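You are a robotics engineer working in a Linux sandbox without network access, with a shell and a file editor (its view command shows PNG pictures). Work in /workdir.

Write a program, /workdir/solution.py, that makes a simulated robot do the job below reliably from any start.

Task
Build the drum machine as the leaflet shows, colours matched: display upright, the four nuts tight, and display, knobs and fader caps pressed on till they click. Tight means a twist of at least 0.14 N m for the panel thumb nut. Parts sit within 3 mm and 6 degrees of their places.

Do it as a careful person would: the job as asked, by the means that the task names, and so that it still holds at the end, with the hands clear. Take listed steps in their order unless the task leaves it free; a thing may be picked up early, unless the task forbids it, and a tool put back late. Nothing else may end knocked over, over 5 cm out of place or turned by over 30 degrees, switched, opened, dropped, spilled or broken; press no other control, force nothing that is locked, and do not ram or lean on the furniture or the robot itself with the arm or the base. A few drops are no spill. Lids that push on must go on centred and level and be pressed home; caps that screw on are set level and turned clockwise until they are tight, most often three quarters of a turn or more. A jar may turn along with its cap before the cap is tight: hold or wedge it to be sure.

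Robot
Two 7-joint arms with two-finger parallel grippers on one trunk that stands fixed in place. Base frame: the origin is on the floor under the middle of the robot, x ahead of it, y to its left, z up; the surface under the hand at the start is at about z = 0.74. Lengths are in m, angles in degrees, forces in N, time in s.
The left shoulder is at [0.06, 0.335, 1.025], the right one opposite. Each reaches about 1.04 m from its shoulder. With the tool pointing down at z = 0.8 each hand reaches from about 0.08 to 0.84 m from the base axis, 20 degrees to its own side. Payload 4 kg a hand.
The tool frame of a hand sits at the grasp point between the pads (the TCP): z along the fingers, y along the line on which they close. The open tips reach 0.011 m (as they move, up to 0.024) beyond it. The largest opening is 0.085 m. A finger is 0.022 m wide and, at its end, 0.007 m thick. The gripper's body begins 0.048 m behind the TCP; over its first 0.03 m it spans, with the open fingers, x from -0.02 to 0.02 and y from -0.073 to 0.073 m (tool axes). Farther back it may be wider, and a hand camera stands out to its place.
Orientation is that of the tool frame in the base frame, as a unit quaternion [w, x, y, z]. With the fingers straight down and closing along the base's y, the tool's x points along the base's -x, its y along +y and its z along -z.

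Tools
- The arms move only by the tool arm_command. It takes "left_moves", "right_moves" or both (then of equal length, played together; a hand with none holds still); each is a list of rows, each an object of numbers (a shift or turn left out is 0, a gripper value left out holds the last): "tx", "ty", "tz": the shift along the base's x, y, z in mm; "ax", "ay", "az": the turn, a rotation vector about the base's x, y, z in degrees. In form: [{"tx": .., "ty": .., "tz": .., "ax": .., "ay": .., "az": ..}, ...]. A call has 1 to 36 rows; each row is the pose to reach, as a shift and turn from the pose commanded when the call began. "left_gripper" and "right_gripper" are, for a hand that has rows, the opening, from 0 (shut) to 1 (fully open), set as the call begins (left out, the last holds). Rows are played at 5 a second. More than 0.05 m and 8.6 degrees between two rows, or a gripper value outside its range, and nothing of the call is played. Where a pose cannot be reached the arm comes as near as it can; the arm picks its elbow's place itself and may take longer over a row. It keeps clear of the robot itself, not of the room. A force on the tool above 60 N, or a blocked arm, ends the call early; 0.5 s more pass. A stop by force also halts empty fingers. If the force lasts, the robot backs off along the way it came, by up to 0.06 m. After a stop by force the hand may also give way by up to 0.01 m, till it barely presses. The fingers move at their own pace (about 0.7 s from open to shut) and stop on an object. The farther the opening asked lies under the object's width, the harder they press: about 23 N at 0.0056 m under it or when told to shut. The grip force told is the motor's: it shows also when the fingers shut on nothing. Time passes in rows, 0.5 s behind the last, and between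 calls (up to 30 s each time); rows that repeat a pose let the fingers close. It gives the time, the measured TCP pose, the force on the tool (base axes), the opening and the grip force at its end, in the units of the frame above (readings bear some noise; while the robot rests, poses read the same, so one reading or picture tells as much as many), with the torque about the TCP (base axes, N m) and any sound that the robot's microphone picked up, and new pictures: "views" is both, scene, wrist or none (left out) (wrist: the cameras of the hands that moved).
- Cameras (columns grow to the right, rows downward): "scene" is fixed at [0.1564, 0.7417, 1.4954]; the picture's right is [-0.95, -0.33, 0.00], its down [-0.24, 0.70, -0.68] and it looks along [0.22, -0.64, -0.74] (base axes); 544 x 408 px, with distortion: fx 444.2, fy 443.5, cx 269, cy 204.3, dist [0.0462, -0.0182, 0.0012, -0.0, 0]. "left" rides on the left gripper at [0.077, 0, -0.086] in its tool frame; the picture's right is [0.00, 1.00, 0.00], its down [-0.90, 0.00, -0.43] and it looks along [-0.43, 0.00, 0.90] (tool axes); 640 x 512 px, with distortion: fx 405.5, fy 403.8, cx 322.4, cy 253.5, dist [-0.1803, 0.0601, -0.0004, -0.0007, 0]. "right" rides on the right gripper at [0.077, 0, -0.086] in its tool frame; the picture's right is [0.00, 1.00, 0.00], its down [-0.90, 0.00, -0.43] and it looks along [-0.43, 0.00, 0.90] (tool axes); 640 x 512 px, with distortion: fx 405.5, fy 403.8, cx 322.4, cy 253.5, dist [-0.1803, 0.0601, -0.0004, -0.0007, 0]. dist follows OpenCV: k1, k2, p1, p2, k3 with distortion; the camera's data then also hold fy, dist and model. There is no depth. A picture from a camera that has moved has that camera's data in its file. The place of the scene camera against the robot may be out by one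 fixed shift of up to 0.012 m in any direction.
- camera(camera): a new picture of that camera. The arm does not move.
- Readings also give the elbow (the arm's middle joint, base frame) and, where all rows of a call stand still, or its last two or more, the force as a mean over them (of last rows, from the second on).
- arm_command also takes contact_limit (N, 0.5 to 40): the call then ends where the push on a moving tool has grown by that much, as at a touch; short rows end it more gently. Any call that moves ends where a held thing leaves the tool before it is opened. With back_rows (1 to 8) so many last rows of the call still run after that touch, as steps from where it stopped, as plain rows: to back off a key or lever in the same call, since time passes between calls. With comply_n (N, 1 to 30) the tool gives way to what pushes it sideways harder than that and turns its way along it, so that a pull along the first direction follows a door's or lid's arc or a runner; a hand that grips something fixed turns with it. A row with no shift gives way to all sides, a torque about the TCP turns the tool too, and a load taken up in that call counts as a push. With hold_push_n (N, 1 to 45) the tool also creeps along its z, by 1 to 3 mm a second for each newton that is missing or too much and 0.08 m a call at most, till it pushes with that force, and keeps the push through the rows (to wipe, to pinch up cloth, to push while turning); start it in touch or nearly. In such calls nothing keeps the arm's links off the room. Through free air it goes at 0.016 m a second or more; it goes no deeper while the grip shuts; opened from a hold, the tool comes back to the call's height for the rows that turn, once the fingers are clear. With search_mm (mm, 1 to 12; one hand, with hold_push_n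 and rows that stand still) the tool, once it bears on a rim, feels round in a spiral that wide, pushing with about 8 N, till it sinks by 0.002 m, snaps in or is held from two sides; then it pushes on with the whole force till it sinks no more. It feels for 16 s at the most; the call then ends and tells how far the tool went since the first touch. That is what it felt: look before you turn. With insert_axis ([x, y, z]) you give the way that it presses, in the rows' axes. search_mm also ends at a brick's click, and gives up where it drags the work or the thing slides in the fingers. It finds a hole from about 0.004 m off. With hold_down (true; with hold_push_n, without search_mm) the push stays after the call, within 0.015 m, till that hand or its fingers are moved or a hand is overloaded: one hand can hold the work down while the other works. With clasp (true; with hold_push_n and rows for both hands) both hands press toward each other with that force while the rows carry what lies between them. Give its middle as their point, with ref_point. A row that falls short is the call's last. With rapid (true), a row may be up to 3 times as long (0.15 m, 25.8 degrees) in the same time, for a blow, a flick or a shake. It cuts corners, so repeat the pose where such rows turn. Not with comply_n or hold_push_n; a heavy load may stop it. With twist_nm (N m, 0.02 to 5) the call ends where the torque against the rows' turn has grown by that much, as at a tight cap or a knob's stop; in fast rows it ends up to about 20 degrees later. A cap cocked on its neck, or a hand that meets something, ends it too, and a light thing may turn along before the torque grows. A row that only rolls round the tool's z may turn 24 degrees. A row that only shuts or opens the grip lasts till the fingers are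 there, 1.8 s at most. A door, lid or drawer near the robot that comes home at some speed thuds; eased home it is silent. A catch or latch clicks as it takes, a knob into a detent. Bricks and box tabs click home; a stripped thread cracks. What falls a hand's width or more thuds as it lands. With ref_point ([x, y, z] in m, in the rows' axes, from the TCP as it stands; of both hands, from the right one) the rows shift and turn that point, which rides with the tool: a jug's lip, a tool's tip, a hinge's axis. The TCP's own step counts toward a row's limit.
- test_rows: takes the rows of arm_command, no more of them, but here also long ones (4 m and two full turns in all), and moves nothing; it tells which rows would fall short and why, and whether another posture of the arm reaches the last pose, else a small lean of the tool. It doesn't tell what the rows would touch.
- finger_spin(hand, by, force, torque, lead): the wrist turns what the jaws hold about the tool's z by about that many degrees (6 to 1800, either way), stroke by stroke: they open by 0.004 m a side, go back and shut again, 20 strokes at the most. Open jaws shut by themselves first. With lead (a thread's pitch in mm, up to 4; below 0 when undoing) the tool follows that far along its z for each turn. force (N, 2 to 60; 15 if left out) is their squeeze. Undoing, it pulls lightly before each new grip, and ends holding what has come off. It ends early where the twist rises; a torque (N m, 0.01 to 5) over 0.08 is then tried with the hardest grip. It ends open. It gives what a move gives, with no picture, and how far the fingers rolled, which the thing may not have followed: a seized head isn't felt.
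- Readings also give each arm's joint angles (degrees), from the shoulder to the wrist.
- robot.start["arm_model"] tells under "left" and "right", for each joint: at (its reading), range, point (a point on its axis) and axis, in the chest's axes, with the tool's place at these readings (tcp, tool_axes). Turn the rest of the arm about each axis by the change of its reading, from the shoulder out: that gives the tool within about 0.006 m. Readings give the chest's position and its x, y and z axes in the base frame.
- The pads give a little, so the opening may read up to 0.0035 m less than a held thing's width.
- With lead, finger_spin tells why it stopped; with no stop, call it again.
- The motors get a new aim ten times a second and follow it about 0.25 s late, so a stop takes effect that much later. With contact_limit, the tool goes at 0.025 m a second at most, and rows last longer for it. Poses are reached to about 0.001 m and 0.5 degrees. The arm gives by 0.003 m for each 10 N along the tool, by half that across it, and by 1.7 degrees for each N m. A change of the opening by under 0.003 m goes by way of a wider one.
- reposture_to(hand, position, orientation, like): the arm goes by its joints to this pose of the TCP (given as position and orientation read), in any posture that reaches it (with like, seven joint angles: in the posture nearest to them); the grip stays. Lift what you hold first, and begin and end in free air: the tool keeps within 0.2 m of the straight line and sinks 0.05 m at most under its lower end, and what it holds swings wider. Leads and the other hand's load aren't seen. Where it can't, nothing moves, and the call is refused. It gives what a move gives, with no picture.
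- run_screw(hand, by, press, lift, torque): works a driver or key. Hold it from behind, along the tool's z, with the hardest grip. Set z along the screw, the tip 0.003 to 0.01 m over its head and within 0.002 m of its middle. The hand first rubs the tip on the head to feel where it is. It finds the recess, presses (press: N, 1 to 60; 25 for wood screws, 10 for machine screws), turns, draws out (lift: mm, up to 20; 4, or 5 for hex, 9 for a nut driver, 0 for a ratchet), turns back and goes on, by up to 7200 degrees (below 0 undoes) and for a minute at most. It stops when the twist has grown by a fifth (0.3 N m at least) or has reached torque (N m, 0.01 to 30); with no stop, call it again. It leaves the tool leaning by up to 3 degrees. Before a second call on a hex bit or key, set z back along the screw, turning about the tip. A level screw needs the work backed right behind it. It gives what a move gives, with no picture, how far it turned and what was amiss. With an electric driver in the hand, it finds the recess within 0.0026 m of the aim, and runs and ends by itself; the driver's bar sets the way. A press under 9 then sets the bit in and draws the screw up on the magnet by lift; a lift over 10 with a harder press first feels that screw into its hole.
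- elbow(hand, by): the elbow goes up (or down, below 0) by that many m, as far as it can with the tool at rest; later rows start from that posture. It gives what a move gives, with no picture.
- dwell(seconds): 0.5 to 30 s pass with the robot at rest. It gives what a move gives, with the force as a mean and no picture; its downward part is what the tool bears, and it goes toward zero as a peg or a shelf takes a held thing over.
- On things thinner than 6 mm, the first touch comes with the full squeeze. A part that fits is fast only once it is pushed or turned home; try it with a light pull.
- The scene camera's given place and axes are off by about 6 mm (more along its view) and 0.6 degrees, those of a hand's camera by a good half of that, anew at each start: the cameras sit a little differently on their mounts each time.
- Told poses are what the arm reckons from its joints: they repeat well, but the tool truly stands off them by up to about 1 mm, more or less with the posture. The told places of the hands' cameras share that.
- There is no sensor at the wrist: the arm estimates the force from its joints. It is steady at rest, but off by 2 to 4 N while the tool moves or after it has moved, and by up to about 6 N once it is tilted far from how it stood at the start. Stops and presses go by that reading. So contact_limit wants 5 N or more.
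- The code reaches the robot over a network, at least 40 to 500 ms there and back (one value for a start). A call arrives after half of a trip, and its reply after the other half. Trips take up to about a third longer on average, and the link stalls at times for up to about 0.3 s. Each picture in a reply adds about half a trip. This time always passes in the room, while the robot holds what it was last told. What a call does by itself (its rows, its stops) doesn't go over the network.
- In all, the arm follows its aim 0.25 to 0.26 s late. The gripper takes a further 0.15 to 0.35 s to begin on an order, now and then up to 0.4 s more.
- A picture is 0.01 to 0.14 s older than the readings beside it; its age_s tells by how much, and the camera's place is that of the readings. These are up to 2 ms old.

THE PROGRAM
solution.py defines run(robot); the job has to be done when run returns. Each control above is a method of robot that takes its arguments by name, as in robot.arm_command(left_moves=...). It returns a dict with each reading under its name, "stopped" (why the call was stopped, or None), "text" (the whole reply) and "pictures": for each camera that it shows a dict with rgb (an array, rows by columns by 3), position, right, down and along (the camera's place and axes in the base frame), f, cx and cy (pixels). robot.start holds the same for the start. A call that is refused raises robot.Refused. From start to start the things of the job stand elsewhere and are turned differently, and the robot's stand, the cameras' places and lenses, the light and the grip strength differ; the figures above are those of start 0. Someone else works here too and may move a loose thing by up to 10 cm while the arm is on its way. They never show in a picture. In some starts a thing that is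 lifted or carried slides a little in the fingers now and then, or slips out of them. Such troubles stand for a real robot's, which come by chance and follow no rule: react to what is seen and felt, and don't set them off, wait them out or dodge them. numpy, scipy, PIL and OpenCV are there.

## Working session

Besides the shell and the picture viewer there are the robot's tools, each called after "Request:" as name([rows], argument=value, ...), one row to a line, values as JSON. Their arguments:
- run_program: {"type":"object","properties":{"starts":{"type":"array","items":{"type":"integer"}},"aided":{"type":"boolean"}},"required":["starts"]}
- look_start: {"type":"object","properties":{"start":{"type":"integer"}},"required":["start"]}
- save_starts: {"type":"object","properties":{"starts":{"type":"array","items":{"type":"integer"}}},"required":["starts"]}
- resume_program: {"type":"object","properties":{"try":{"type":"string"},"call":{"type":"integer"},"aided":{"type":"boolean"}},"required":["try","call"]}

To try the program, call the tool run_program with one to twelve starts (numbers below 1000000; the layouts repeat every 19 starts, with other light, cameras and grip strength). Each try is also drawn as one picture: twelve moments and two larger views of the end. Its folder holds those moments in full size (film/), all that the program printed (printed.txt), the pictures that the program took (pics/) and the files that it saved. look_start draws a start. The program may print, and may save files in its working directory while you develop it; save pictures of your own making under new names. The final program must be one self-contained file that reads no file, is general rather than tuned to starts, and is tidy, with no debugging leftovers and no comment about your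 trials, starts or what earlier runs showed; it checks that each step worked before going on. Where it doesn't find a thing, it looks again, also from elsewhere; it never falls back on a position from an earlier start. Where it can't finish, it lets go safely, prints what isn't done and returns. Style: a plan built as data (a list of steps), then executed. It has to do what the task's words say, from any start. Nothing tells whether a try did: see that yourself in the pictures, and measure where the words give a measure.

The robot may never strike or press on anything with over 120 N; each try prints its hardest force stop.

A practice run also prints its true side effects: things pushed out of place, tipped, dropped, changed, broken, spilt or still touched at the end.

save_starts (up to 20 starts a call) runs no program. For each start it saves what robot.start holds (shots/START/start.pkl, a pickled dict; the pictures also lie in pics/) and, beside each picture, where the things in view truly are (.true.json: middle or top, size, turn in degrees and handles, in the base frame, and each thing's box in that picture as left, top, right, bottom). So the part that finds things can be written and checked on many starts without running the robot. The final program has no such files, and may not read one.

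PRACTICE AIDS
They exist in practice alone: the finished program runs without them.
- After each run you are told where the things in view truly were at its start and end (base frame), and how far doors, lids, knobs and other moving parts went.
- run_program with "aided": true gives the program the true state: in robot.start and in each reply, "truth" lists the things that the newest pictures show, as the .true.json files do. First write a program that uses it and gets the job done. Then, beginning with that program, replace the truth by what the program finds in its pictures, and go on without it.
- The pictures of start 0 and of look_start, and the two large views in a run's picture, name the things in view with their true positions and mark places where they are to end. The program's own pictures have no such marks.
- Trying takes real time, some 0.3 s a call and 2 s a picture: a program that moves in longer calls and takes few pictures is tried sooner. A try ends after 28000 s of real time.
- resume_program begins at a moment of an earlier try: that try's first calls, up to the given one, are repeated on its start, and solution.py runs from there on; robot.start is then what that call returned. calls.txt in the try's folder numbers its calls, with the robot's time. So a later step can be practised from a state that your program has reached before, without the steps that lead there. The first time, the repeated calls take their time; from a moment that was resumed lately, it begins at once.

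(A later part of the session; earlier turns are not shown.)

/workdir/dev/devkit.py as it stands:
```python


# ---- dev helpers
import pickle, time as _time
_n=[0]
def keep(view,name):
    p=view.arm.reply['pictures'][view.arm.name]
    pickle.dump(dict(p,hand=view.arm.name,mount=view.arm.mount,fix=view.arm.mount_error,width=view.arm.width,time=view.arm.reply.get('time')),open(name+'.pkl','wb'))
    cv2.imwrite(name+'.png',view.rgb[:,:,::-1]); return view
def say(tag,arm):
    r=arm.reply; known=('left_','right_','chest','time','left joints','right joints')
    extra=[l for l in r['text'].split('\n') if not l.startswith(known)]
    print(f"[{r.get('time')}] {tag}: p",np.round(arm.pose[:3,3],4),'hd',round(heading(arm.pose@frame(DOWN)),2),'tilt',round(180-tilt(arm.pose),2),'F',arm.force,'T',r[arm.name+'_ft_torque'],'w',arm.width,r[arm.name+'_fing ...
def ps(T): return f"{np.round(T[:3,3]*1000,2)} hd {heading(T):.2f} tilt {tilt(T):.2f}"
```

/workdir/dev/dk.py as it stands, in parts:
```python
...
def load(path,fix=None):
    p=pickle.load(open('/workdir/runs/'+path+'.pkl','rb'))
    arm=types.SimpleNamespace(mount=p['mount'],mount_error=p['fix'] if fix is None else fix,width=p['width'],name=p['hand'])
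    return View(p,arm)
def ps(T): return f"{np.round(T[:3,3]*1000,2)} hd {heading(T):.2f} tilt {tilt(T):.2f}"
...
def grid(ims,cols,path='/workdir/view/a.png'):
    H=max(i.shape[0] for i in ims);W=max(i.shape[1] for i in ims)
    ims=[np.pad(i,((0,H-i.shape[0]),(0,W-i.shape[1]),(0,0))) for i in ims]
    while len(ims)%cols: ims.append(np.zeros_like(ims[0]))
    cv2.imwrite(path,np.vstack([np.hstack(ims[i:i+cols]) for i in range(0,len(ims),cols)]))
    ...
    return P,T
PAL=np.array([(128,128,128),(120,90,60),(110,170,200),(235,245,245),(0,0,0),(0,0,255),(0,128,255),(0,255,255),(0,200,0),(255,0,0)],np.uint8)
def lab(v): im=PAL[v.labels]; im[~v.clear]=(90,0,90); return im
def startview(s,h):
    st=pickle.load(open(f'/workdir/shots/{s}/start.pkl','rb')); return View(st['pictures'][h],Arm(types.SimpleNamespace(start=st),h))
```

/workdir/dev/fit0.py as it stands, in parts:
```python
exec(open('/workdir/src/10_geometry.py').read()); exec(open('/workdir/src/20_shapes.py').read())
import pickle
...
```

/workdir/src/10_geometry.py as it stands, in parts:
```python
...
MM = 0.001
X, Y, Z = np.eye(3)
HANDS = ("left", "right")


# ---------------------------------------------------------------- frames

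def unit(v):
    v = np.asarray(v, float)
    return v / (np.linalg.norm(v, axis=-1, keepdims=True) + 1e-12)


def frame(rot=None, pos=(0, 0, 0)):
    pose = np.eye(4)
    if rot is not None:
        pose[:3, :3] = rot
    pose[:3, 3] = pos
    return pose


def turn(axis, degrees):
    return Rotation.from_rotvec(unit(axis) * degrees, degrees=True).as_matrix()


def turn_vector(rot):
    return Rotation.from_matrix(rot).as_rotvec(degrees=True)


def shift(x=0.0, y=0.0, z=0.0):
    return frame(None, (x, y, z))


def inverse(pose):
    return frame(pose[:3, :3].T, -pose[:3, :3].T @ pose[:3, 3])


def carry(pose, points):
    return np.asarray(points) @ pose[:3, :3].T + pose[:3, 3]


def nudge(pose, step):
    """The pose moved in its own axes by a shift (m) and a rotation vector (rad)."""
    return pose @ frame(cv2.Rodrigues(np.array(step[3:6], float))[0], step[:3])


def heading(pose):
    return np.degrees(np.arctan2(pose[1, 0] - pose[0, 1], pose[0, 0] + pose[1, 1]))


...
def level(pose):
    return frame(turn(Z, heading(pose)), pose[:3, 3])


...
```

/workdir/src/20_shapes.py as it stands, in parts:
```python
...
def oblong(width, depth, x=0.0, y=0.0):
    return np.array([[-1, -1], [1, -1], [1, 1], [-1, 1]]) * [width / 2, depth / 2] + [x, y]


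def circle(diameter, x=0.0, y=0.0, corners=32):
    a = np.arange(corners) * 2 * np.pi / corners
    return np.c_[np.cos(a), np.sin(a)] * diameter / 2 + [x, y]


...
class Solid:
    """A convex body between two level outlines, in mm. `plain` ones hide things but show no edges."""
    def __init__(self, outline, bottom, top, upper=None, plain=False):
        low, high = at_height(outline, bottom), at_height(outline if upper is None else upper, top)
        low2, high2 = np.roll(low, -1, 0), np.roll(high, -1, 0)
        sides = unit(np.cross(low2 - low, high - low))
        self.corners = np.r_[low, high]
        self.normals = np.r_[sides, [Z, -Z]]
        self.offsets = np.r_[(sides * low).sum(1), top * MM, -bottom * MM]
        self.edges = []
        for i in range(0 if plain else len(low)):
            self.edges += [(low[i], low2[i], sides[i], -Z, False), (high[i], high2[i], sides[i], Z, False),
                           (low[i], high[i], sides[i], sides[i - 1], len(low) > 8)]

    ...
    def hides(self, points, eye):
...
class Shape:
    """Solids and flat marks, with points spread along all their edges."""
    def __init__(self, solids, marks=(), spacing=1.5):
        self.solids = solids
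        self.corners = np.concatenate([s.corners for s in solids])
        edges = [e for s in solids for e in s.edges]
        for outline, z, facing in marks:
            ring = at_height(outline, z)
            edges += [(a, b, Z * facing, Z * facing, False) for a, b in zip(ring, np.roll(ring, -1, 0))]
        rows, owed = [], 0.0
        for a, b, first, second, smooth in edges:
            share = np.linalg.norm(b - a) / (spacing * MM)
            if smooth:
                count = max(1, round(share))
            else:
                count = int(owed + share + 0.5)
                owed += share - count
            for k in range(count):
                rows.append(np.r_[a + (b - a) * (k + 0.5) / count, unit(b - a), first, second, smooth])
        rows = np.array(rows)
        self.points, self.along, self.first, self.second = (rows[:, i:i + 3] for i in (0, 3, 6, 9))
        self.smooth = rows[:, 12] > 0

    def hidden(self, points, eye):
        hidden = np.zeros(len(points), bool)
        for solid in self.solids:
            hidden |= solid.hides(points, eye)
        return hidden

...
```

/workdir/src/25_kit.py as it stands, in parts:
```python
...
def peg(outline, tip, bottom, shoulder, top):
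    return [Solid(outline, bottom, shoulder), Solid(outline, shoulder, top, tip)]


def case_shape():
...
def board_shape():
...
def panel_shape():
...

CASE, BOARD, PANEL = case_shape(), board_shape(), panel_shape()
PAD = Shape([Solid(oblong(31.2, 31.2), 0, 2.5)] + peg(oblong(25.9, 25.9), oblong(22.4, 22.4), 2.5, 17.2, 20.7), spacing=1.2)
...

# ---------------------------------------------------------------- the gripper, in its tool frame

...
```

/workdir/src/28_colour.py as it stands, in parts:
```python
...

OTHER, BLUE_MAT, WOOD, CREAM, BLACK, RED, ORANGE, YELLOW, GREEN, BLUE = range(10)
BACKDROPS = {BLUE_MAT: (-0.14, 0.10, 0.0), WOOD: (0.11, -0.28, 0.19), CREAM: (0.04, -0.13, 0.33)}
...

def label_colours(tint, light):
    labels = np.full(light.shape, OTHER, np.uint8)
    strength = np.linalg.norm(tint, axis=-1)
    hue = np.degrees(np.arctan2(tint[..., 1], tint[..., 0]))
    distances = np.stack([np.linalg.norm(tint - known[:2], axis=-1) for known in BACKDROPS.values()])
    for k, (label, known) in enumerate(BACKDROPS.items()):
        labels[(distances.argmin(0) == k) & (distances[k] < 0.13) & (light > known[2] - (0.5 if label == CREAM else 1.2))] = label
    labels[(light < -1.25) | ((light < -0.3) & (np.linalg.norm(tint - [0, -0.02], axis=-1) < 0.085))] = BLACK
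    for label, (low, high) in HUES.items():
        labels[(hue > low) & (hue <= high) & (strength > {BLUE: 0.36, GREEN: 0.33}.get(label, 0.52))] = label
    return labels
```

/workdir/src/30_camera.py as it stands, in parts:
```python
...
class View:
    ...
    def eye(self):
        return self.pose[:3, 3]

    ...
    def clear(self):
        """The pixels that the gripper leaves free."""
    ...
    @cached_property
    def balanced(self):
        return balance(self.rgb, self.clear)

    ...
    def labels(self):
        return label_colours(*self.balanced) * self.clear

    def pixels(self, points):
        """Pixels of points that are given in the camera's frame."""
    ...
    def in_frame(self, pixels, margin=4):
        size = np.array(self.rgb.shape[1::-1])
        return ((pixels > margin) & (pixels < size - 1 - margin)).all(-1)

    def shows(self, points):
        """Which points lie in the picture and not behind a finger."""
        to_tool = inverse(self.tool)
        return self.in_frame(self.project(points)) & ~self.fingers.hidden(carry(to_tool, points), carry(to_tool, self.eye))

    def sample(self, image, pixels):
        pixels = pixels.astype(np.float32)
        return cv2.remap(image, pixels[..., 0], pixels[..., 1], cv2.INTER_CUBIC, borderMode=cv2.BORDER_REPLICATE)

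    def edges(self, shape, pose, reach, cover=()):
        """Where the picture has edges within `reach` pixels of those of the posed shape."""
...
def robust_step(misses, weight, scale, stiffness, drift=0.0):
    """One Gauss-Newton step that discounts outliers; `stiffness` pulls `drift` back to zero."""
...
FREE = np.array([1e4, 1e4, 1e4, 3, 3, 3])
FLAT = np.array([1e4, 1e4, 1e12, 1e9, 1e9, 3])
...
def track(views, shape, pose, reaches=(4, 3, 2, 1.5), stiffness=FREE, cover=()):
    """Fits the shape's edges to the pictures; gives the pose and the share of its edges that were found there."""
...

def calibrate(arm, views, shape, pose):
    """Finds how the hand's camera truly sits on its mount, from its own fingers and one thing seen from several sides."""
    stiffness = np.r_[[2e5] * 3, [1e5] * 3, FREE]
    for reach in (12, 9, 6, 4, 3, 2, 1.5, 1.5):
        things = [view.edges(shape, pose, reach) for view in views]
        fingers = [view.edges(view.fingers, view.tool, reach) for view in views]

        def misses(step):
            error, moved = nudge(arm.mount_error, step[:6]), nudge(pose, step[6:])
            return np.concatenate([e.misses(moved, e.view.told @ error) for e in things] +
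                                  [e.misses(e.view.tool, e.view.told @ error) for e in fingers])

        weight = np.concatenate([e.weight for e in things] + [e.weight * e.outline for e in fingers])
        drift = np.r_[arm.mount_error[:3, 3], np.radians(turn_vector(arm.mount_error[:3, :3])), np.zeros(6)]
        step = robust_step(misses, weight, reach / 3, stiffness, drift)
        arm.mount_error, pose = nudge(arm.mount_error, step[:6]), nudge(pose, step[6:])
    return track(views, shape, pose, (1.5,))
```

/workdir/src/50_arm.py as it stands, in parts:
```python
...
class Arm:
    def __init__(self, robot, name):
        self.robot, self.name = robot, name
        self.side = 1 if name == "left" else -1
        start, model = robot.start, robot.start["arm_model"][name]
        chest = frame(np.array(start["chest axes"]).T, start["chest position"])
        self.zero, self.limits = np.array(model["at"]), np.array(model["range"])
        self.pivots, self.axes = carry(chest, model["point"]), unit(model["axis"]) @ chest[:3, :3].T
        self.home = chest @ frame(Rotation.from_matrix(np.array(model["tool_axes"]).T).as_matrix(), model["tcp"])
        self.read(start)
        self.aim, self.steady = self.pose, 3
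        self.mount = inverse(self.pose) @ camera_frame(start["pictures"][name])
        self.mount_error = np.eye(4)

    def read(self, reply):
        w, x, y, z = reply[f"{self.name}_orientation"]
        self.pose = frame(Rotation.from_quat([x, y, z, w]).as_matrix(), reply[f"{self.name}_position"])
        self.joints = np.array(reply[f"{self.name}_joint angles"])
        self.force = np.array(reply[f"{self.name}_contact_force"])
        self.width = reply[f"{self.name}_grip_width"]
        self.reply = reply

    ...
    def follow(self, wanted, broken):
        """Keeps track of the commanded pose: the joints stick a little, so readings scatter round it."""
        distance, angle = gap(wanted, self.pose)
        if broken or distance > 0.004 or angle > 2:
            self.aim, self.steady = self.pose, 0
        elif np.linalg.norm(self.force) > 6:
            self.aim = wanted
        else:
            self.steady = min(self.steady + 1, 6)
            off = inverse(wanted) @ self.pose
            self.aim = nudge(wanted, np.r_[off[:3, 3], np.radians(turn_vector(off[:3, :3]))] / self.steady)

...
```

View /workdir/view/a.png

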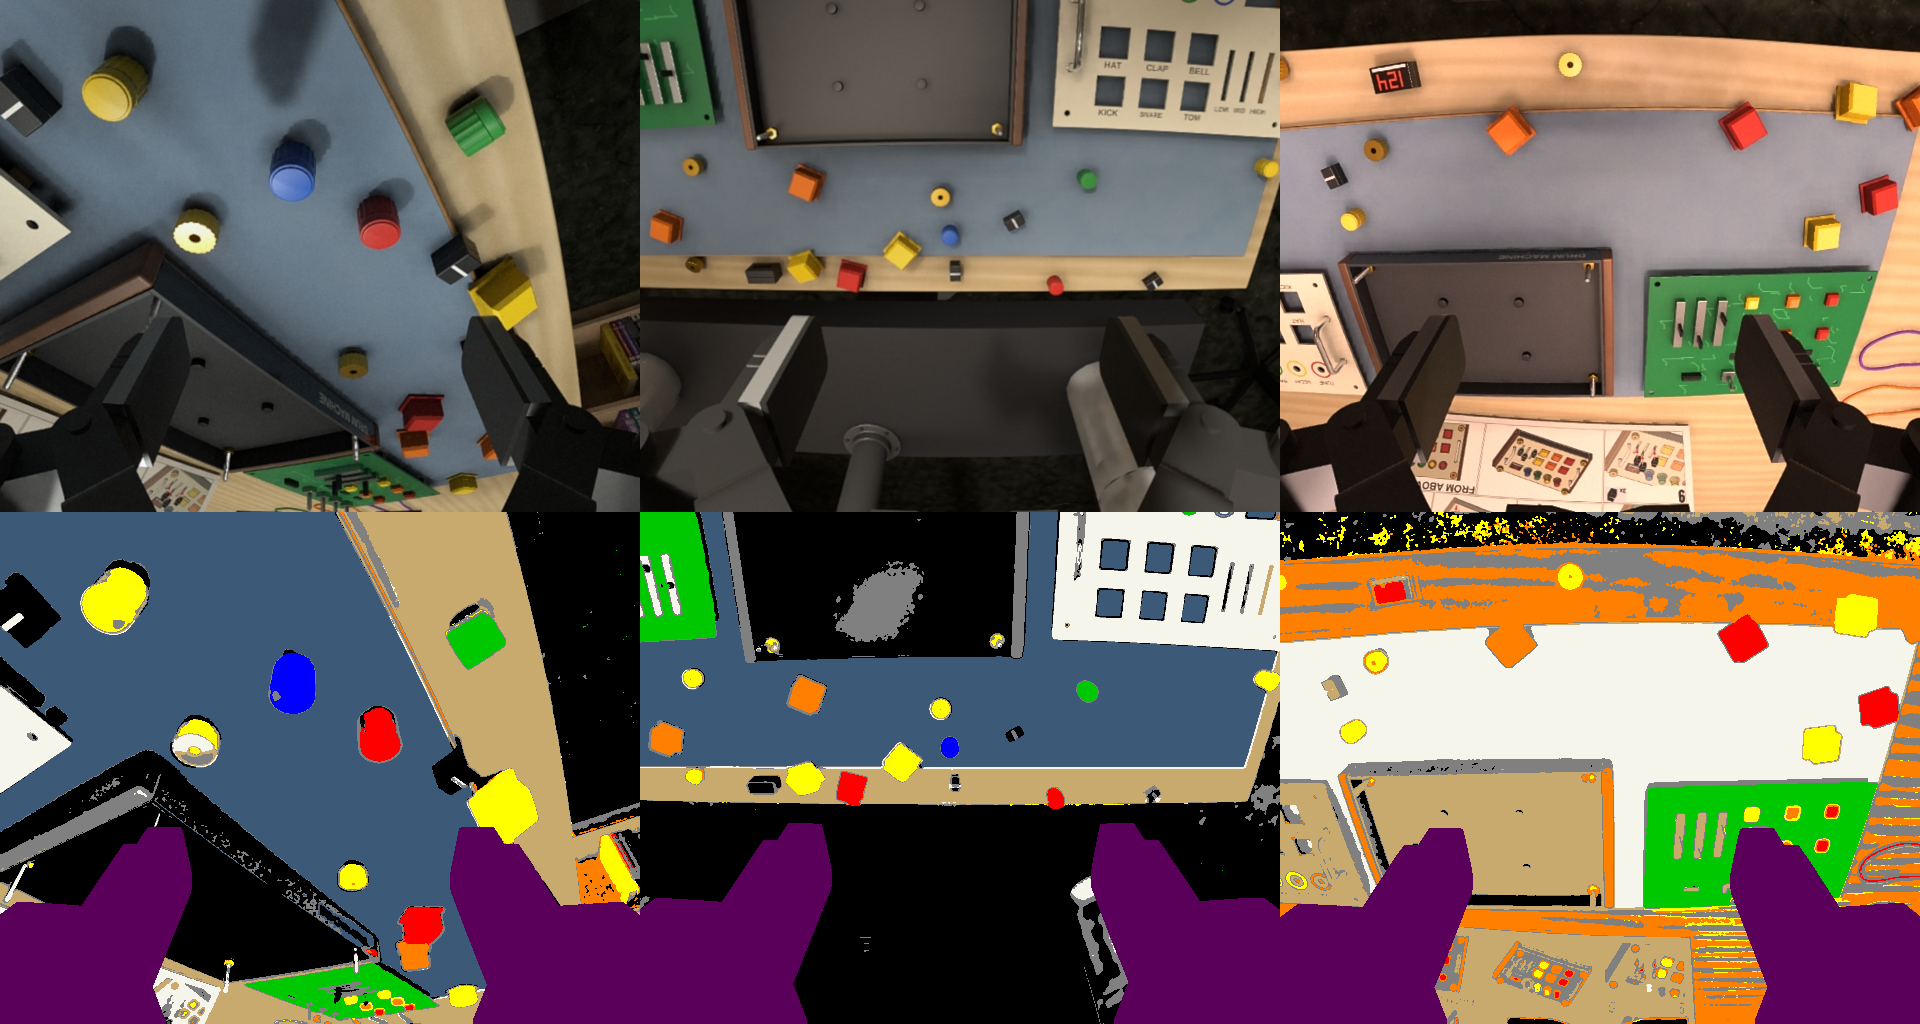

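```bash
cd /workdir && cat > /tmp/t.py <<'E'
exec(open('/workdir/dev/dk.py').read())
import os
def cast(v):
    logs = np.log(cv2.GaussianBlur(v.rgb.astype(np.float32), (0, 0), 0.7) + 8)
    t,l=v.balanced; return np.round([logs[9,9,0]-logs[9,9,1]-t[9,9,0],logs[9,9,2]-logs[9,9,1]-t[9,9,1],logs[9,9,1]-l[9,9]],2)
for r in('017_start1','017_start10','008_start0','011_start0','015_start0'):
    print(r,' '.join(f"{os.path.basename(f)[:-4]}{load(f[14:-4]).arm.name[0]}{cast(load(f[14:-4]))}" for f in sorted(glob.glob(f'/workdir/runs/{r}/*.pkl'))[:14]))
E
python3 /tmp/t.py
```

```text
017_start1 sv0l[ 0.1  -0.06  4.74] sv1l[ 0.1  -0.06  4.77] sv2l[ 0.1  -0.04  4.77] sv3l[ 0.1  -0.06  4.79] sv4r[ 0.06 -0.04  4.79] sv5r[ 0.06 -0.04  5.01] sv6r[ 0.06 -0.06  4.86] sv7r[ 0.08 -0.06  4.81]
017_start10 sv0l[ 0.06 -0.04  4.83] sv1l[ 0.04 -0.02  4.94] sv2l[ 0.06 -0.02  4.94] sv3l[ 0.06 -0.02  4.96] sv4r[ 0.02 -0.04  4.99] sv5r[ 0.02 -0.04  5.13] sv6r[ 0.02 -0.04  5.03] sv7r[ 0.02 -0.06  4.95]
008_start0 disp_al[0.   0.   4.81] disp_bl[0.   0.   4.94] disp_cl[0.02 0.   4.72] disp_dl[ 0.02 -0.02  4.7 ] endl[0.   0.   4.83] or1_al[0.   0.   4.79] or1_bl[0.   0.   4.82] or1_cl[0.   0.   4.96] or1_dl[0.   0.   4.83] or2_al[0.   0.   4.83] or2_bl[0.   0.   4.92] or2_cl[0.  0.  4.8] or2_dl[0.   0.   4.92] red_al[0.   0.   4.74]
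011_start0 ph0r[ 0.   -0.02  4.87] ph1r[ 0.   -0.02  4.91] ph2r[ 0.   -0.02  5.  ] ph3r[ 0.   -0.02  5.07] ph4r[ 0.   -0.02  5.03] ph5r[ 0.02 -0.02  5.09] pprer[ 0.   -0.02  4.98] rb0r[ 0.04 -0.02  5.24] rb1r[ 0.02 -0.02  5.11] rb2r[ 0.02 -0.02  5.27] rp0r[ 0.02 -0.02  5.08] rp1r[ 0.02 -0.02  5.11] rp2r[0.02 0.   5.06] ye2_al[ 0.02 -0.02  5.46]
015_start0 cap1_ar[0.   0.   4.83] cap1_br[0.   0.   4.79] cap1_cr[ 0.   -0.02  4.81] cap1_dr[ 0.   -0.02  4.86] cap1_onr[ 0.   -0.02  4.83] endr[ 0.02 -0.02  4.72] knob1_ar[0.   0.   4.76] knob1_br[0.  0.  4.9] knob1_cr[ 0.02 -0.02  4.81] knob1_dr[ 0.02 -0.02  4.88] knob1_onr[ 0.02 -0.02  4.82]
```

```bash
cd /workdir && python3 - <<'E'
s=open('/workdir/src/28_colour.py').read()
a=s.index('def balance'); b=s.index('def label_colours')
s=s[:a]+'''def tint_and_light(rgb):
    logs = np.log(cv2.GaussianBlur(rgb.astype(np.float32), (0, 0), 0.7) + 8)
    return logs[..., [0, 2]] - logs[..., 1:2], logs[..., 1]


def find_cast(views):
    """The shift of tints under which these pictures of one camera show mat, table and panel."""
    tints = np.concatenate([tint_and_light(v.rgb)[0][v.clear & (v.rgb[..., 1] > 70) & (v.rgb.max(2) < 250)] for v in views])
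    bins = np.linspace(-0.41, 0.41, 42)
    counts = [np.histogram2d(*(tints[::7] - known[:2]).T, (bins, bins))[0] for known in BACKDROPS.values()]
    votes = sum(np.sqrt(cv2.GaussianBlur(count, (0, 0), 1.2)) for count in counts)
    casts = np.stack(np.meshgrid(*[bins[1:] - 0.01] * 2, indexing="ij"), -1).reshape(-1, 2)
    return casts[np.argmax(votes.ravel() * np.exp(-0.5 * (casts ** 2).sum(1) / 0.35 ** 2))]


def balance(rgb, clear, cast):
    """Tint and light of each pixel, with the cast taken out and the lit mat at light 0."""
    tint, light = tint_and_light(rgb)
    tint -= cast
    lit = clear & (light > 4.2)
    tints, lights = tint[lit][::7], light[lit][::7]
    levels = np.concatenate([lights[np.linalg.norm(tints - known[:2], axis=1) < 0.06] - known[2] for known in BACKDROPS.values()])
    return tint, light - (np.percentile(levels, 60) if len(levels) > 300 else 4.95)


'''+s[b:]
open('/workdir/src/28_colour.py','w').write(s)
s=open('/workdir/src/30_camera.py').read()
s=s.replace("balance(self.rgb, self.clear)","balance(self.rgb, self.clear, self.arm.cast)")
open('/workdir/src/30_camera.py','w').write(s)
s=open('/workdir/src/50_arm.py').read()
s=s.replace("self.mount_error = np.eye(4)","self.mount_error, self.cast = np.eye(4), np.zeros(2)")
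open('/workdir/src/50_arm.py','w').write(s)
s=open('/workdir/dev/dk.py').read()
s=s.replace("name=p['hand'])","name=p['hand'],cast=p.get('cast',np.zeros(2)))")
s+='''
def loadsurvey(run):
    V=[load(f[14:-4]) for f in sorted(glob.glob(f'/workdir/runs/{run}/sv*.pkl'))]
    for h in HANDS:
        W=[v for v in V if v.arm.name==h]; c=find_cast(W)
        for v in W: v.arm.cast=c
    return V
'''
open('/workdir/dev/dk.py','w').write(s)
s=open('/workdir/dev/devkit.py').read()
s=s.replace("fix=view.arm.mount_error,","fix=view.arm.mount_error,cast=view.arm.cast,")
open('/workdir/dev/devkit.py','w').write(s)
E
cat > /tmp/t.py <<'E'
exec(open('/workdir/dev/dk.py').read())
print([ (s,h[0],find_cast([startview(s,h)]).round(2).tolist()) for s in range(19) for h in HANDS if np.abs(find_cast([startview(s,h)])).max()>.09])
xs,ys=np.arange(.1,1,.002),np.arange(-.75,.85,.002)
P=np.stack(np.broadcast_arrays(xs[:,None],ys[None],.749),-1).reshape(-1,3)
ims=[]
for run in('017_start1','017_start10'):
    V=loadsurvey(run); votes=np.zeros((len(P),10))
    for v in V:
        c=carry(inverse(v.pose),P); u=v.pixels(c); ok=np.flatnonzero(v.in_frame(u)&(np.linalg.norm(c[:,:2],axis=1)<1.4*c[:,2])); u=u[ok].round().astype(int)
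        w=v.clear[u[:,1],u[:,0]]*unit(v.eye-P[ok])[:,2]**4
        votes[ok,v.labels[u[:,1],u[:,0]]]+=w
    L=votes.argmax(1).reshape(len(xs),len(ys)); ims.append(PAL[L][::-1,::-1])
    m=cv2.morphologyEx((L==BLUE_MAT).astype(np.uint8),cv2.MORPH_OPEN,np.ones((3,3)))
    n,lb,stt,_=cv2.connectedComponentsWithStats(m); k=1+stt[1:,4].argmax(); print(cv2.minAreaRect(np.argwhere(lb==k).astype(np.float32)*2))
grid([cv2.resize(i,None,fx=1.2,fy=1.2,interpolation=0) for i in ims],2)
E
python3 /tmp/t.py
```

```text
[(1, 'l', [0.1, -0.06]), (12, 'l', [0.2, -0.06])]
((329.1162109375, 689.844970703125), (326.96142578125, 842.9959716796875), 0.596809446811676)
((531.0, 739.0), (846.0, 334.0), 90.0)
```

View /workdir/view/a.png

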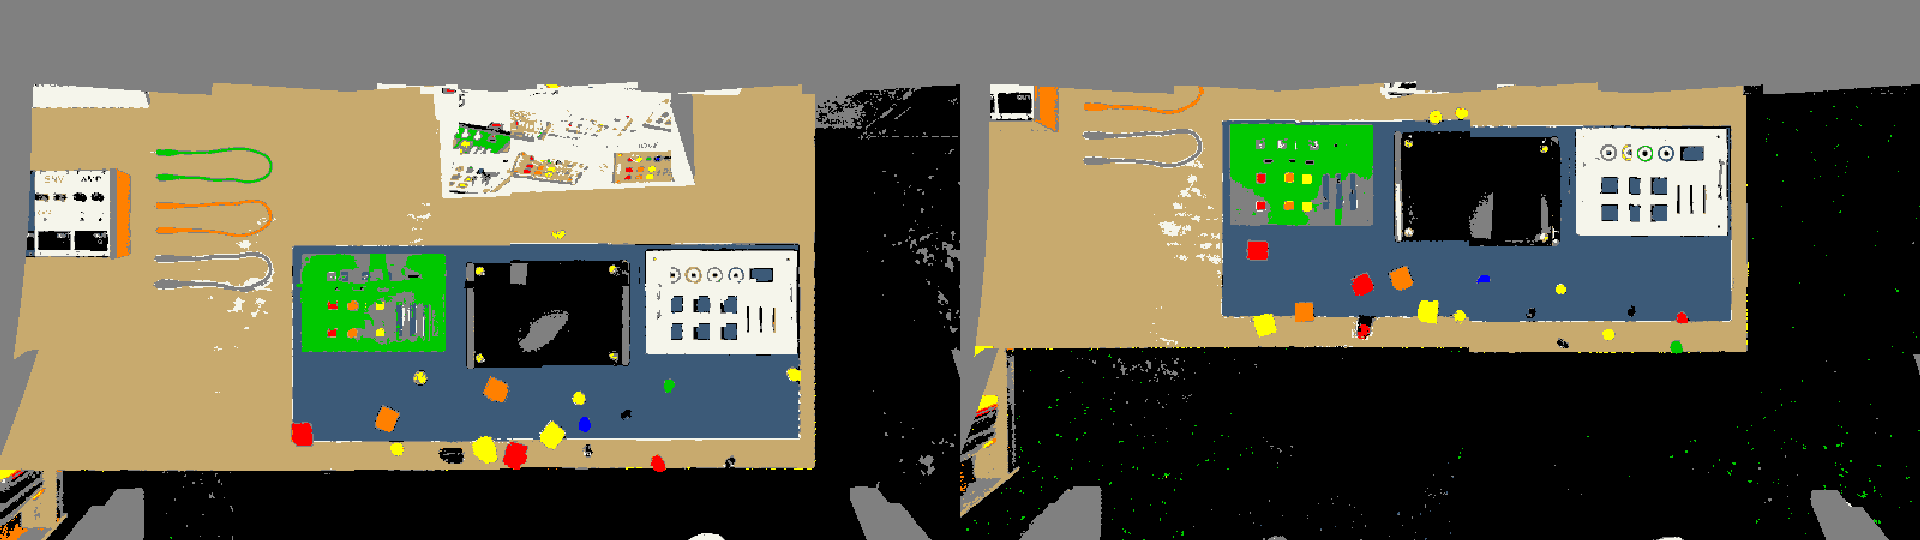

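```bash
cd /workdir && python3 - <<'E'
s=open('/workdir/src/28_colour.py').read()
s=s.replace("{BLUE: 0.36, GREEN: 0.33}","{BLUE: 0.34, GREEN: 0.22}")
s=s.replace("OTHER, BLUE_MAT, WOOD, CREAM, BLACK, RED, ORANGE, YELLOW, GREEN, BLUE = range(10)","UNSEEN, OTHER, BLUE_MAT, WOOD, CREAM, BLACK, RED, ORANGE, YELLOW, GREEN, BLUE = LABELS = range(11)")
open('/workdir/src/28_colour.py','w').write(s)
s=open('/workdir/dev/dk.py').read()
s=s.replace("PAL=np.array([(128","PAL=np.array([(90,0,90),(128")
open('/workdir/dev/dk.py','w').write(s)
s=open('/workdir/src/30_camera.py').read()
s=s.replace('''    def sample(self, image, pixels):''','''    def labels_at(self, points):
        seen = carry(inverse(self.pose), points)
        pixels = self.pixels(seen)
        inside = self.in_frame(pixels, 1) & (seen[..., 2] > 0.02)
        column, row = np.moveaxis(np.where(inside[..., None], pixels, 0).round().astype(int), -1, 0)
        return self.labels[row, column] * inside

    def sample(self, image, pixels):''')
a=s.index('def calibrate')
s=s[:a]+'''def calibrate(arm, views, shape, poses):
    """Finds how the hand's camera truly sits on its mount, from its own fingers and one thing seen from several sides.

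    `poses` are the fits of that thing in the single pictures. Gives its pose in all of them together, and the score.
    """
    stiffness = np.r_[[5e3] * 3, [2e3] * 3, FREE, [2e8] * 3, [5e5] * 3]
    pose, slack = poses[0], np.zeros(6)
    things = [view.edges(shape, own, 1.5) for view, own in zip(views, poses)]
    for count, reach in enumerate((16, 12, 8, 5, 3, 2, 1.5, 1.5)):
        if count > 3:
            things = [view.edges(shape, pose, reach) for view in views]
        fingers = [view.edges(view.fingers, nudge(view.tool, slack), reach) for view in views]

        def misses(step):
            error, moved = nudge(arm.mount_error, step[:6]), nudge(pose, step[6:12])
            return np.concatenate([e.misses(moved, e.view.told @ error) for e in things] +
                                  [e.misses(nudge(e.view.tool, slack + step[12:]), e.view.told @ error) for e in fingers])

        weight = np.concatenate([e.weight for e in things] + [e.weight * e.outline for e in fingers])
        drift = np.r_[twist_of(arm.mount_error), np.zeros(6), slack]
        step = robust_step(misses, weight, reach / 3, stiffness, drift)
        arm.mount_error, pose, slack = nudge(arm.mount_error, step[:6]), nudge(pose, step[6:12]), slack + step[12:]
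    arm.slack = slack
    return track(views, shape, pose, (1.5,))
'''
open('/workdir/src/30_camera.py','w').write(s)
s=open('/workdir/src/10_geometry.py').read()
s=s.replace('''def heading(pose):''','''def twist_of(pose):
    """The step that nudges the identity into this pose."""
    return np.r_[pose[:3, 3], np.radians(turn_vector(pose[:3, :3]))]


def heading(pose):''')
open('/workdir/src/10_geometry.py','w').write(s)
s=open('/workdir/src/50_arm.py').read()
s=s.replace('''            off = inverse(wanted) @ self.pose
            self.aim = nudge(wanted, np.r_[off[:3, 3], np.radians(turn_vector(off[:3, :3]))] / self.steady)''','''            self.aim = nudge(wanted, twist_of(inverse(wanted) @ self.pose) / self.steady)''')
open('/workdir/src/50_arm.py','w').write(s)
E
cat > /tmp/t.py <<'E'
exec(open('/workdir/dev/dk.py').read())
import time
for tag,shape,T,ref in(('cl',BOARD,frame(turn(Z,-90),(.55,.33,.763)),'cl_fix0'),('cr',PANEL,frame(turn(Z,-90),(.547,-.25,.764)),'cr_fix0')):
    V=[load(f'007_start0/{tag}{i}',np.eye(4)) for i in range(5)]; arm=V[0].arm
    for v in V: v.arm=arm
    t=time.time(); own=[track([v],shape,T,(20,14,10,7,5,3,2,1.5)) for v in V]; print([round(o[1],2) for o in own])
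    P,q=calibrate(arm,V,shape,[o[0] for o in own]); f=lambda t:np.r_[t[:3]*1000,np.degrees(t[3:])].round(2)
    print(ps(P),q,f(twist_of(arm.mount_error)),'ref',f(twist_of(pickle.load(open(f'/workdir/dev/{ref}.pkl','rb'))[0])),'slack',f(arm.slack),time.time()-t)
E
python3 /tmp/t.py
```

```text
[0.81, 0.8, 0.83, 0.83, 0.79]
[550.7  329.89 762.86] hd -90.09 tilt 0.07 0.7787455627859134 [ 2.08 -3.04  1.62 -0.46  0.18  0.1 ] ref [ 2.04 -2.27  1.35 -0.32  0.2   0.06] slack [-0.24  0.08 -0.12  0.04 -0.11  0.03] 1.77950119972229
[0.96, 0.91, 0.94, 0.95, 0.96]
[ 547.16 -249.1   764.5 ] hd -90.18 tilt 0.23 0.8907132477154479 [-1.41  1.09  0.63 -0.12  0.14  0.24] ref [-0.78  1.03  0.37 -0.19  0.01  0.02] slack [ 0.48  0.27 -0.2  -0.11 -0.14 -0.13] 0.8386459350585938
```

```bash
cd /workdir && sed -i '/arm.slack = slack/d' src/30_camera.py && python3 - <<'E'
s=open('/workdir/src/25_kit.py').read()
a=s.index('CASE, BOARD, PANEL =')
b=s.index('# ---------------------------------------------------------------- the gripper')
s=s[:a]+'''@dataclass(eq=False)
class Kind:
    name: str
    shape: Shape
    colours: tuple
    grips: dict = None      # the tool's turn about the part's z: the width between the jaws there
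    turns: tuple = (0,)     # the turns under which it looks and fits the same; None if it is round
    tips: float = 0.0       # how far over its foot the finger tips stay when it is put in place
    push: float = 0.0       # the force that makes it click

    @cached_property
    def middle(self):
        return (self.shape.corners.max(0) + self.shape.corners.min(0)) / 2

    @cached_property
    def size(self):
        return np.ptp(self.shape.corners, axis=0)


def all_round(width):
    return dict.fromkeys(range(0, 360, 15), width)


MAT_HEIGHT = 0.0087
MAT = Kind("mat", Shape([Solid(oblong(846, 328), -8.7, 0)], spacing=5), (BLUE_MAT,))
CASE = Kind("case", case_shape(), (BLACK, OTHER, ORANGE))
BOARD = Kind("board", board_shape(), (GREEN,))
PANEL = Kind("panel", panel_shape(), (CREAM,))
PAD = Kind("pad", Shape([Solid(oblong(31.2, 31.2), 0, 2.5)] + peg(oblong(25.9, 25.9), oblong(22.4, 22.4), 2.5, 17.2, 20.7), spacing=1.2),
           (RED, ORANGE, YELLOW), dict.fromkeys((0, 90, 180, 270), 0.026), (0, 90, 180, 270), 0.008)
DISPLAY = Kind("display", Shape([Solid(oblong(35.6, 21.6), 0, 17.5)], [(oblong(30.2, 2.5, 0, -8), 17.5, 1)], spacing=1),
               (BLACK,), {0: 0.022, 180: 0.022, 90: 0.036, 270: 0.036}, (0,), 0.005, 16)
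NUT = Kind("nut", Shape([Solid(circle(11.7), 0, 4), Solid(circle(19.5), 4, 12.8)],
                        [(circle(5.4), 12.8, 1), (circle(5.4), 0, -1)], spacing=0.8), (YELLOW,), all_round(0.019), None, 0.003)
KNOB = Kind("knob", Shape([Solid(circle(17.5), 0, 17.5)], spacing=0.8), (RED, YELLOW, GREEN, BLUE), all_round(0.018), None, 0.005, 12)
CAP = Kind("fader cap", Shape([Solid(oblong(11.6, 19.6), 0, 15)], [(oblong(11, 2), 15, 1)], spacing=0.8),
           (BLACK,), {0: 0.020, 180: 0.020, 90: 0.012, 270: 0.012}, (0, 180), 0.004, 14)
SMALL_KINDS = (PAD, DISPLAY, NUT, KNOB, CAP)


@dataclass(eq=False)
class Thing:
    kind: Kind              # None for a patch of colour that has not been looked at closely
    pose: np.ndarray
    colour: int = OTHER
    breadth: float = 0.0
    fitted: bool = False

    @property
    def place(self):
        return carry(self.pose, self.kind.middle) if self.kind else self.pose[:3, 3]

    def covers(self, points, eye, solids=slice(None)):
        """Which points this thing hides from the eye."""
        back = inverse(self.pose)
        return self.kind.shape.hidden(carry(back, points), carry(back, eye), solids)

    def spans(self, points, margin=0.0):
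        """Which points lie within its outline from above."""
        return (np.abs(carry(inverse(level(self.pose)), points)[..., :2]) < self.kind.size[:2] / 2 + margin).all(-1)


'''+s[b:]
open('/workdir/src/26_kit.py','w').write(s)
import os; os.remove('/workdir/src/25_kit.py'); os.rename('/workdir/src/28_colour.py','/workdir/src/24_colour.py')
s=open('/workdir/src/20_shapes.py').read()
s=s.replace('''    def hidden(self, points, eye):
        hidden = np.zeros(len(points), bool)
        for solid in self.solids:
            hidden |= solid.hides(points, eye)
        return hidden''','''    def hidden(self, points, eye, solids=slice(None)):
        hidden = np.zeros(len(points), bool)
        sight = unit(eye - points)
        for solid in self.solids[solids]:
            offset = solid.centre - points
            near = np.flatnonzero(~hidden & ((offset ** 2).sum(1) - (offset * sight).sum(1) ** 2 < solid.radius ** 2))
            if len(near):
                hidden[near] = solid.hides(points[near], eye)
        return hidden''')
s=s.replace('''        self.corners = np.r_[low, high]
''','''        self.corners = np.r_[low, high]
        self.centre = self.corners.mean(0)
        self.radius = np.linalg.norm(self.corners - self.centre, axis=1).max()
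''')
open('/workdir/src/20_shapes.py','w').write(s)
E
cat > src/40_bench.py <<'E'


# ---------------------------------------------------------------- what is known of the bench

AREA = np.array([[0.10, -0.75], [1.00, 0.85]])
WIDE_FIT = (14, 10, 7, 5, 3, 2, 1.5)


def lattice(low, high, step):
    """Points (rows along x, columns along y) that cover a rectangle, at height 0."""
    xs, ys = (np.arange(a, b, step) for a, b in zip(low, high))
    return np.stack(np.broadcast_arrays(xs[:, None], ys[None], 0.0), -1)


def disc(diameter):
    return cv2.getStructuringElement(cv2.MORPH_ELLIPSE, (int(diameter) | 1,) * 2)


def cleaned(mask, close=1, trim=1):
    mask = cv2.morphologyEx(mask.astype(np.uint8), cv2.MORPH_CLOSE, disc(close))
    return cv2.morphologyEx(mask, cv2.MORPH_OPEN, disc(trim)) > 0


def patches(mask):
    """The connected patches of a mask, the largest first."""
    count, names, stats, _ = cv2.connectedComponentsWithStats(mask.astype(np.uint8), connectivity=4)
    return [names == k for k in 1 + np.argsort(-stats[1:, cv2.CC_STAT_AREA])]


def tally(points, readings):
    """For each point, in how many pictures it has each label."""
    votes = np.zeros(points.shape[:-1] + (len(LABELS),), np.float32)
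    for labels in readings:
        votes += labels[..., None] == LABELS
    votes[..., UNSEEN] = 0.1
    return votes


def rectangle(points, z):
    """The pose (x along the long side, pointing to the robot's right) and the sides of the rectangle round the points."""
    corners = cv2.boxPoints(cv2.minAreaRect((points[:, :2] / MM).astype(np.float32))) * MM
    long, short = sorted((corners[1] - corners[0], corners[2] - corners[1]), key=lambda side: -side @ side)
    yaw = np.degrees(np.arctan2(long[1], long[0])) % 180 - 180
    return frame(turn(Z, yaw), (*corners.mean(0), z)), np.linalg.norm([long, short], axis=1)


class Bench:
    STEP = 0.003

    def __init__(self):
        self.table = 0.74
        self.mat, self.ends, self.clutter = None, None, None
        self.large, self.parts, self.rests = {}, [], []

    def overview(self, views):
        points = lattice(*AREA, self.STEP) + Z * (self.table + 0.008)
        return points, tally(points, (view.labels_at(points) for view in views))

    def find_table(self, views):
        """Finds the mat, the table's edges, and where other large things stand on the table."""
        points, votes = self.overview(views)
        labels = votes.argmax(-1)
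        found = patches(cleaned(labels == BLUE_MAT, 1, 2))
        if not found:
            raise Setback("the mat is not in sight")
        pose, _ = rectangle(points[found[0]], self.table + MAT_HEIGHT)
        self.mat = Thing(MAT, track(views, MAT.shape, pose, WIDE_FIT[1:], FLAT)[0])
        inside = carry(inverse(self.mat.pose), points)[..., :2]
        half = MAT.size[:2] / 2
        self.ends = np.zeros((2, 2))
        for axis, (side, sign) in itertools.product((0, 1), enumerate((-1, 1))):
            beyond = sign * inside[..., axis] - half[axis]
            band = (np.abs(inside[..., 1 - axis]) < half[1 - axis]) & (beyond > 0.006) & (labels != UNSEEN)
            strip = (beyond[band] / self.STEP).astype(int)
            bare = np.flatnonzero(np.bincount(strip, labels[band] == BLACK, 1) > 0.6 * np.bincount(strip, None, 1))
            self.ends[side, axis] = sign * (half[axis] + (bare[0] * self.STEP if len(bare) else 1.0))
        other = (votes[..., WOOD] < 0.5 * votes.sum(-1)) & self.on_table(points, 0.01) & ~self.mat.spans(points, 0.012)
        self.clutter = cleaned(cleaned(other, 1, 3), 7, 17)

    def on_table(self, points, margin=0.0):
        inside = carry(inverse(self.mat.pose), points)[..., :2]
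        return ((inside > self.ends[0] + margin) & (inside < self.ends[1] - margin)).all(-1)

    def is_cluttered(self, points):
        cells = np.clip(((points[..., :2] - AREA[0]) / self.STEP).round().astype(int), 0, np.array(self.clutter.shape) - 1)
        return self.clutter[cells[..., 0], cells[..., 1]]

    def find_large(self, kind, views, z):
        """Finds case, board or panel by colour and size, and by its edges which way round it lies."""
        points, votes = self.overview(views)
        mask = (votes[..., kind.colours].sum(-1) > 0.4 * votes.sum(-1)) & self.on_table(points, 0.005) & self.mat.spans(points, 0.1)
        fits = []
        for patch in patches(cleaned(mask, 13 if kind is PANEL else 5, 13))[:3]:
            pose, sides = rectangle(points[patch], z)
            if np.abs(sides - kind.size[:2]).max() < 0.06:
                near = sorted(views, key=lambda view: -view.shows(carry(pose, kind.shape.points[::20])).sum())[:2]
                fits += [track(near, kind.shape, pose @ frame(turn(Z, yaw)), WIDE_FIT, FLAT) for yaw in (0, 180)]
        if not fits:
            raise Setback(f"the {kind.name} is not in sight")
        pose, score = max(fits[::2] if kind is CASE else fits, key=lambda fit: fit[1])
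        self.large.setdefault(kind, Thing(kind, pose)).pose = pose
        return score

    def floor(self, points):
        """The height of the flat thing that a small part would lie on at these points."""
        heights = np.where(self.mat.spans(points), self.mat.pose[2, 3], self.table)
        for thing in self.large.values():
            heights = np.where(thing.spans(points), np.maximum(heights, thing.pose[2, 3]), heights)
        return heights

    def evidence(self, view, points, without=None):
        """The labels at these points, with all plain ground as BLUE_MAT and all that is accounted for as UNSEEN."""
        flat = points.reshape(-1, 3)
        labels = view.labels_at(flat)
        grounded = flat + (flat - view.eye) * ((self.table - flat[:, 2]) / (flat[:, 2] - view.eye[2]))[:, None]
        labels[labels == WOOD] = BLUE_MAT
        labels[(labels <= BLACK) & ~self.on_table(grounded, 0.002)] = UNSEEN
        for thing in [*self.large.values(), *self.parts]:
            if thing.kind is None or thing is without:
                continue
            index = np.flatnonzero((labels != BLUE_MAT) & (labels != UNSEEN) & thing.spans(flat, 0.05))
            covered = index[thing.covers(flat[index], view.eye)]
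            if thing.kind in (BOARD, PANEL):
                plain = np.isin(labels[covered], thing.kind.colours)
                labels[covered[plain]] = BLUE_MAT
                covered = covered[~plain]
                inside = carry(inverse(thing.pose), flat[covered])
                covered = covered[thing.covers(flat[covered], view.eye, slice(1, None)) | thing.kind.shape.on_mark(inside, view.eye, thing.pose)]
            elif thing.kind is CASE:
                covered = covered[np.isin(labels[covered], CASE.colours + (CREAM,)) | thing.spans(flat[covered], -0.005)]
            labels[covered] = UNSEEN
        return labels.reshape(points.shape[:-1])

    def spot_parts(self, views, low, high, step):
        """Notes each patch of colour in this rectangle that nothing known accounts for."""
        points = lattice(low, high, step)
        points[..., 2] = self.floor(points) + 0.009
        votes = tally(points, (self.evidence(view, points) for view in views))
        seen = votes[..., OTHER:].sum(-1)
        raised = (votes[..., BLUE_MAT] < 0.5 * seen) & self.on_table(points, -0.008) & ~self.is_cluttered(points)
        colours = np.where(votes[..., RED:].sum(-1) >= 0.3 * seen, RED + votes[..., RED:].argmax(-1), BLACK)

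        def judged(part):
            cell = tuple(((part.place[:2] - low) / step).round().astype(int))
            return all(5 <= k < size - 5 for k, size in zip(cell, seen.shape)) and seen[cell] > 0

        self.parts = [part for part in self.parts if part.kind or not judged(part)]
        for colour in range(BLACK, BLUE + 1):
            for patch in patches(cleaned(raised & (colours == colour), 0.002 / step, 0.007 / step)):
                breadth = np.sqrt(patch.sum()) * step
                share = votes[patch][:, colour].sum() / seen[patch].sum()
                part = Thing(None, shift(*points[patch].mean(0)), colour, breadth)
                if 0.009 < breadth < 0.07 and share > 0.2 and judged(part):
                    self.parts.append(part)
E
python3 - <<'E'
s=open('/workdir/src/20_shapes.py').read()
s=s.replace('''        self.solids = solids
''','''        self.solids = solids
        self.marks = [Solid(outline + 1.5 * unit(outline - outline.mean(0)), z - 1, z, plain=True) for outline, z, _ in marks]
''')
s=s.replace('''    def hidden(self, points, eye, solids=slice(None)):
        hidden = np.zeros(len(points), bool)
        sight = unit(eye - points)
        for solid in self.solids[solids]:''','''    def hidden(self, points, eye, solids=None):
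        hidden = np.zeros(len(points), bool)
        sight = unit(eye - points)
        for solid in solids or self.solids:''')
s=s.replace("(offset * sight).sum(1) ** 2 < solid.radius ** 2))","(offset * sight).sum(1) ** 2 < solid.radius ** 2))")
open('/workdir/src/20_shapes.py','w').write(s)
s=open('/workdir/src/26_kit.py').read()
s=s.replace("def covers(self, points, eye, solids=slice(None)):","def covers(self, points, eye, solids=None):")
open('/workdir/src/26_kit.py','w').write(s)
s=open('/workdir/src/40_bench.py').read()
a=s.index("        for thing in [*self.large.values(), *self.parts]:"); b=s.index("        return labels.reshape")
s=s[:a]+'''        for thing in self.known(without):
            index = np.flatnonzero((labels != BLUE_MAT) & (labels != UNSEEN) & thing.spans(flat, 0.05))
            sunk = grounded[index] if thing.kind in (BOARD, PANEL) else flat[index] + (flat[index] - view.eye) * 0.1
            if thing.kind in (BOARD, PANEL):
                shape = thing.kind.shape
                labels[index[thing.covers(sunk, view.eye) & np.isin(labels[index], thing.kind.colours + (OTHER,))]] = BLUE_MAT
                covered = thing.covers(sunk, view.eye, shape.solids[1:] + shape.marks)
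            else:
                covered = thing.covers(sunk, view.eye)
            if thing.kind is CASE:
                covered &= np.isin(labels[index], CASE.colours + (CREAM,)) | thing.spans(flat[index], -0.005)
            labels[index[covered]] = UNSEEN
'''+s[b:]
s=s.replace('''            sunk = grounded[index] if thing.kind in (BOARD, PANEL) else flat[index] + (flat[index] - view.eye) * 0.1
''','''            sunk = grounded[index]
''')
s=s.replace('''    def floor(self, points):''','''    def known(self, without=None):
        return [thing for thing in [*self.large.values(), *self.parts] if thing.kind and thing is not without]

    def floor(self, points):''')
open('/workdir/src/40_bench.py','w').write(s)
s=open('/workdir/src/10_geometry.py').read()
s=s.replace('''HANDS = ("left", "right")
''','''HANDS = ("left", "right")


class Setback(Exception):
    """A step did not work out as meant."""
''')
open('/workdir/src/10_geometry.py','w').write(s)
E
cat > /tmp/t.py <<'E'
exec(open('/workdir/dev/dk.py').read())
import time
NAMES='unseen other mat wood cream black red orange yellow green blue'.split()
ims=[]
for run in sys.argv[1:]:
    V=loadsurvey(run); B=Bench(); t=time.time()
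    B.find_table(V); print(run,'mat',ps(B.mat.pose),B.ends.round(3).tolist(),round(time.time()-t,1))
    for k,z in((BOARD,.763),(PANEL,.764),(CASE,.7487)):
        q=B.find_large(k,V,z); print(k.name,ps(B.large[k].pose),round(q,2),round(time.time()-t,1))
    B.spot_parts(V,*AREA,.002); print(len(B.parts),round(time.time()-t,1),'; '.join(f'{NAMES[p.colour]} {p.place[0]:.3f},{p.place[1]:.3f} {p.breadth*1000:.0f}' for p in B.parts))
    P=lattice(*AREA,.002); P[...,2]=B.floor(P)+.009
    im=PAL[tally(P,(B.evidence(v,P) for v in V)).argmax(-1)]; im[B.is_cluttered(P)]//=2; im[~B.on_table(P)]//=3
    for p in B.parts: cv2.circle(im,tuple(((p.place[:2]-AREA[0])/.002)[::-1].astype(int).tolist()),12,(255,255,255),1)
    ims.append(cv2.resize(im[::-1,::-1],None,fx=1.2,fy=1.2,interpolation=0))
grid(ims,2)
E
python3 /tmp/t.py 017_start1 017_start10
```

```text
017_start1 mat [429.55 -61.05 748.7 ] hd -89.87 tilt 0.00 [[-1.423, -0.212], [0.447, 1.164]] 0.6
board [496.85 229.   763.  ] hd -89.97 tilt 0.00 0.73 1.1
panel [ 497.42 -349.81  764.  ] hd -90.14 tilt 0.00 0.84 1.5
case [479.52 -68.46 748.7 ] hd -89.29 tilt 0.00 0.29 2.1
27 3.4 black 0.465,0.072 36; black 0.241,0.096 31; black 0.466,-0.477 28; black 0.248,-0.130 16; black 0.312,-0.193 15; black 0.232,-0.369 14; black 0.550,0.072 12; red 0.239,-0.010 40; red 0.279,0.347 36; red 0.224,-0.249 26; orange 0.305,0.204 34; orange 0.353,0.023 34; orange 0.616,0.562 22; orange 0.656,0.568 20; orange 0.660,0.469 16; yellow 0.255,0.043 37; yellow 0.275,-0.072 36; yellow 0.377,-0.472 21; yellow 0.251,0.188 20; yellow 0.339,-0.116 18; yellow 0.375,0.149 18; yellow 0.609,-0.083 15; yellow 0.212,0.839 14; green 0.359,-0.266 20; green 0.704,0.567 19; green 0.745,0.571 18; blue 0.296,-0.124 20
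017_start10 mat [629.85  -9.67 748.7 ] hd -90.71 tilt 0.00 [[-1.423, -0.215], [0.453, 1.164]] 0.5
board [704.12 281.43 763.  ] hd -89.52 tilt 0.00 0.52 1.1
panel [ 693.77 -302.38  764.  ] hd -89.73 tilt 0.00 0.73 1.5
case [685.13 -21.91 748.7 ] hd -90.52 tilt 0.01 0.25 2.1
28 3.3 black 0.687,0.120 47; black 0.595,-0.086 27; black 0.465,0.178 21; black 0.427,-0.156 16; black 0.478,-0.103 15; black 0.480,-0.269 15; red 0.526,0.178 34; red 0.582,0.356 32; red 0.447,0.174 25; red 0.470,-0.355 19; orange 0.536,0.113 36; orange 0.480,0.274 34; orange 0.821,0.623 21; orange 0.820,0.561 14; orange 0.791,0.697 14; orange 0.817,0.529 10; orange 0.822,0.590 9; yellow 0.459,0.342 34; yellow 0.481,0.069 33; yellow 0.473,0.019 19; yellow 0.519,-0.152 19; yellow 0.443,-0.233 16; yellow 0.797,0.060 14; yellow 0.420,0.818 11; green 0.417,-0.344 22; green 0.739,0.157 18; green 0.672,0.154 14; blue 0.537,-0.028 14
```

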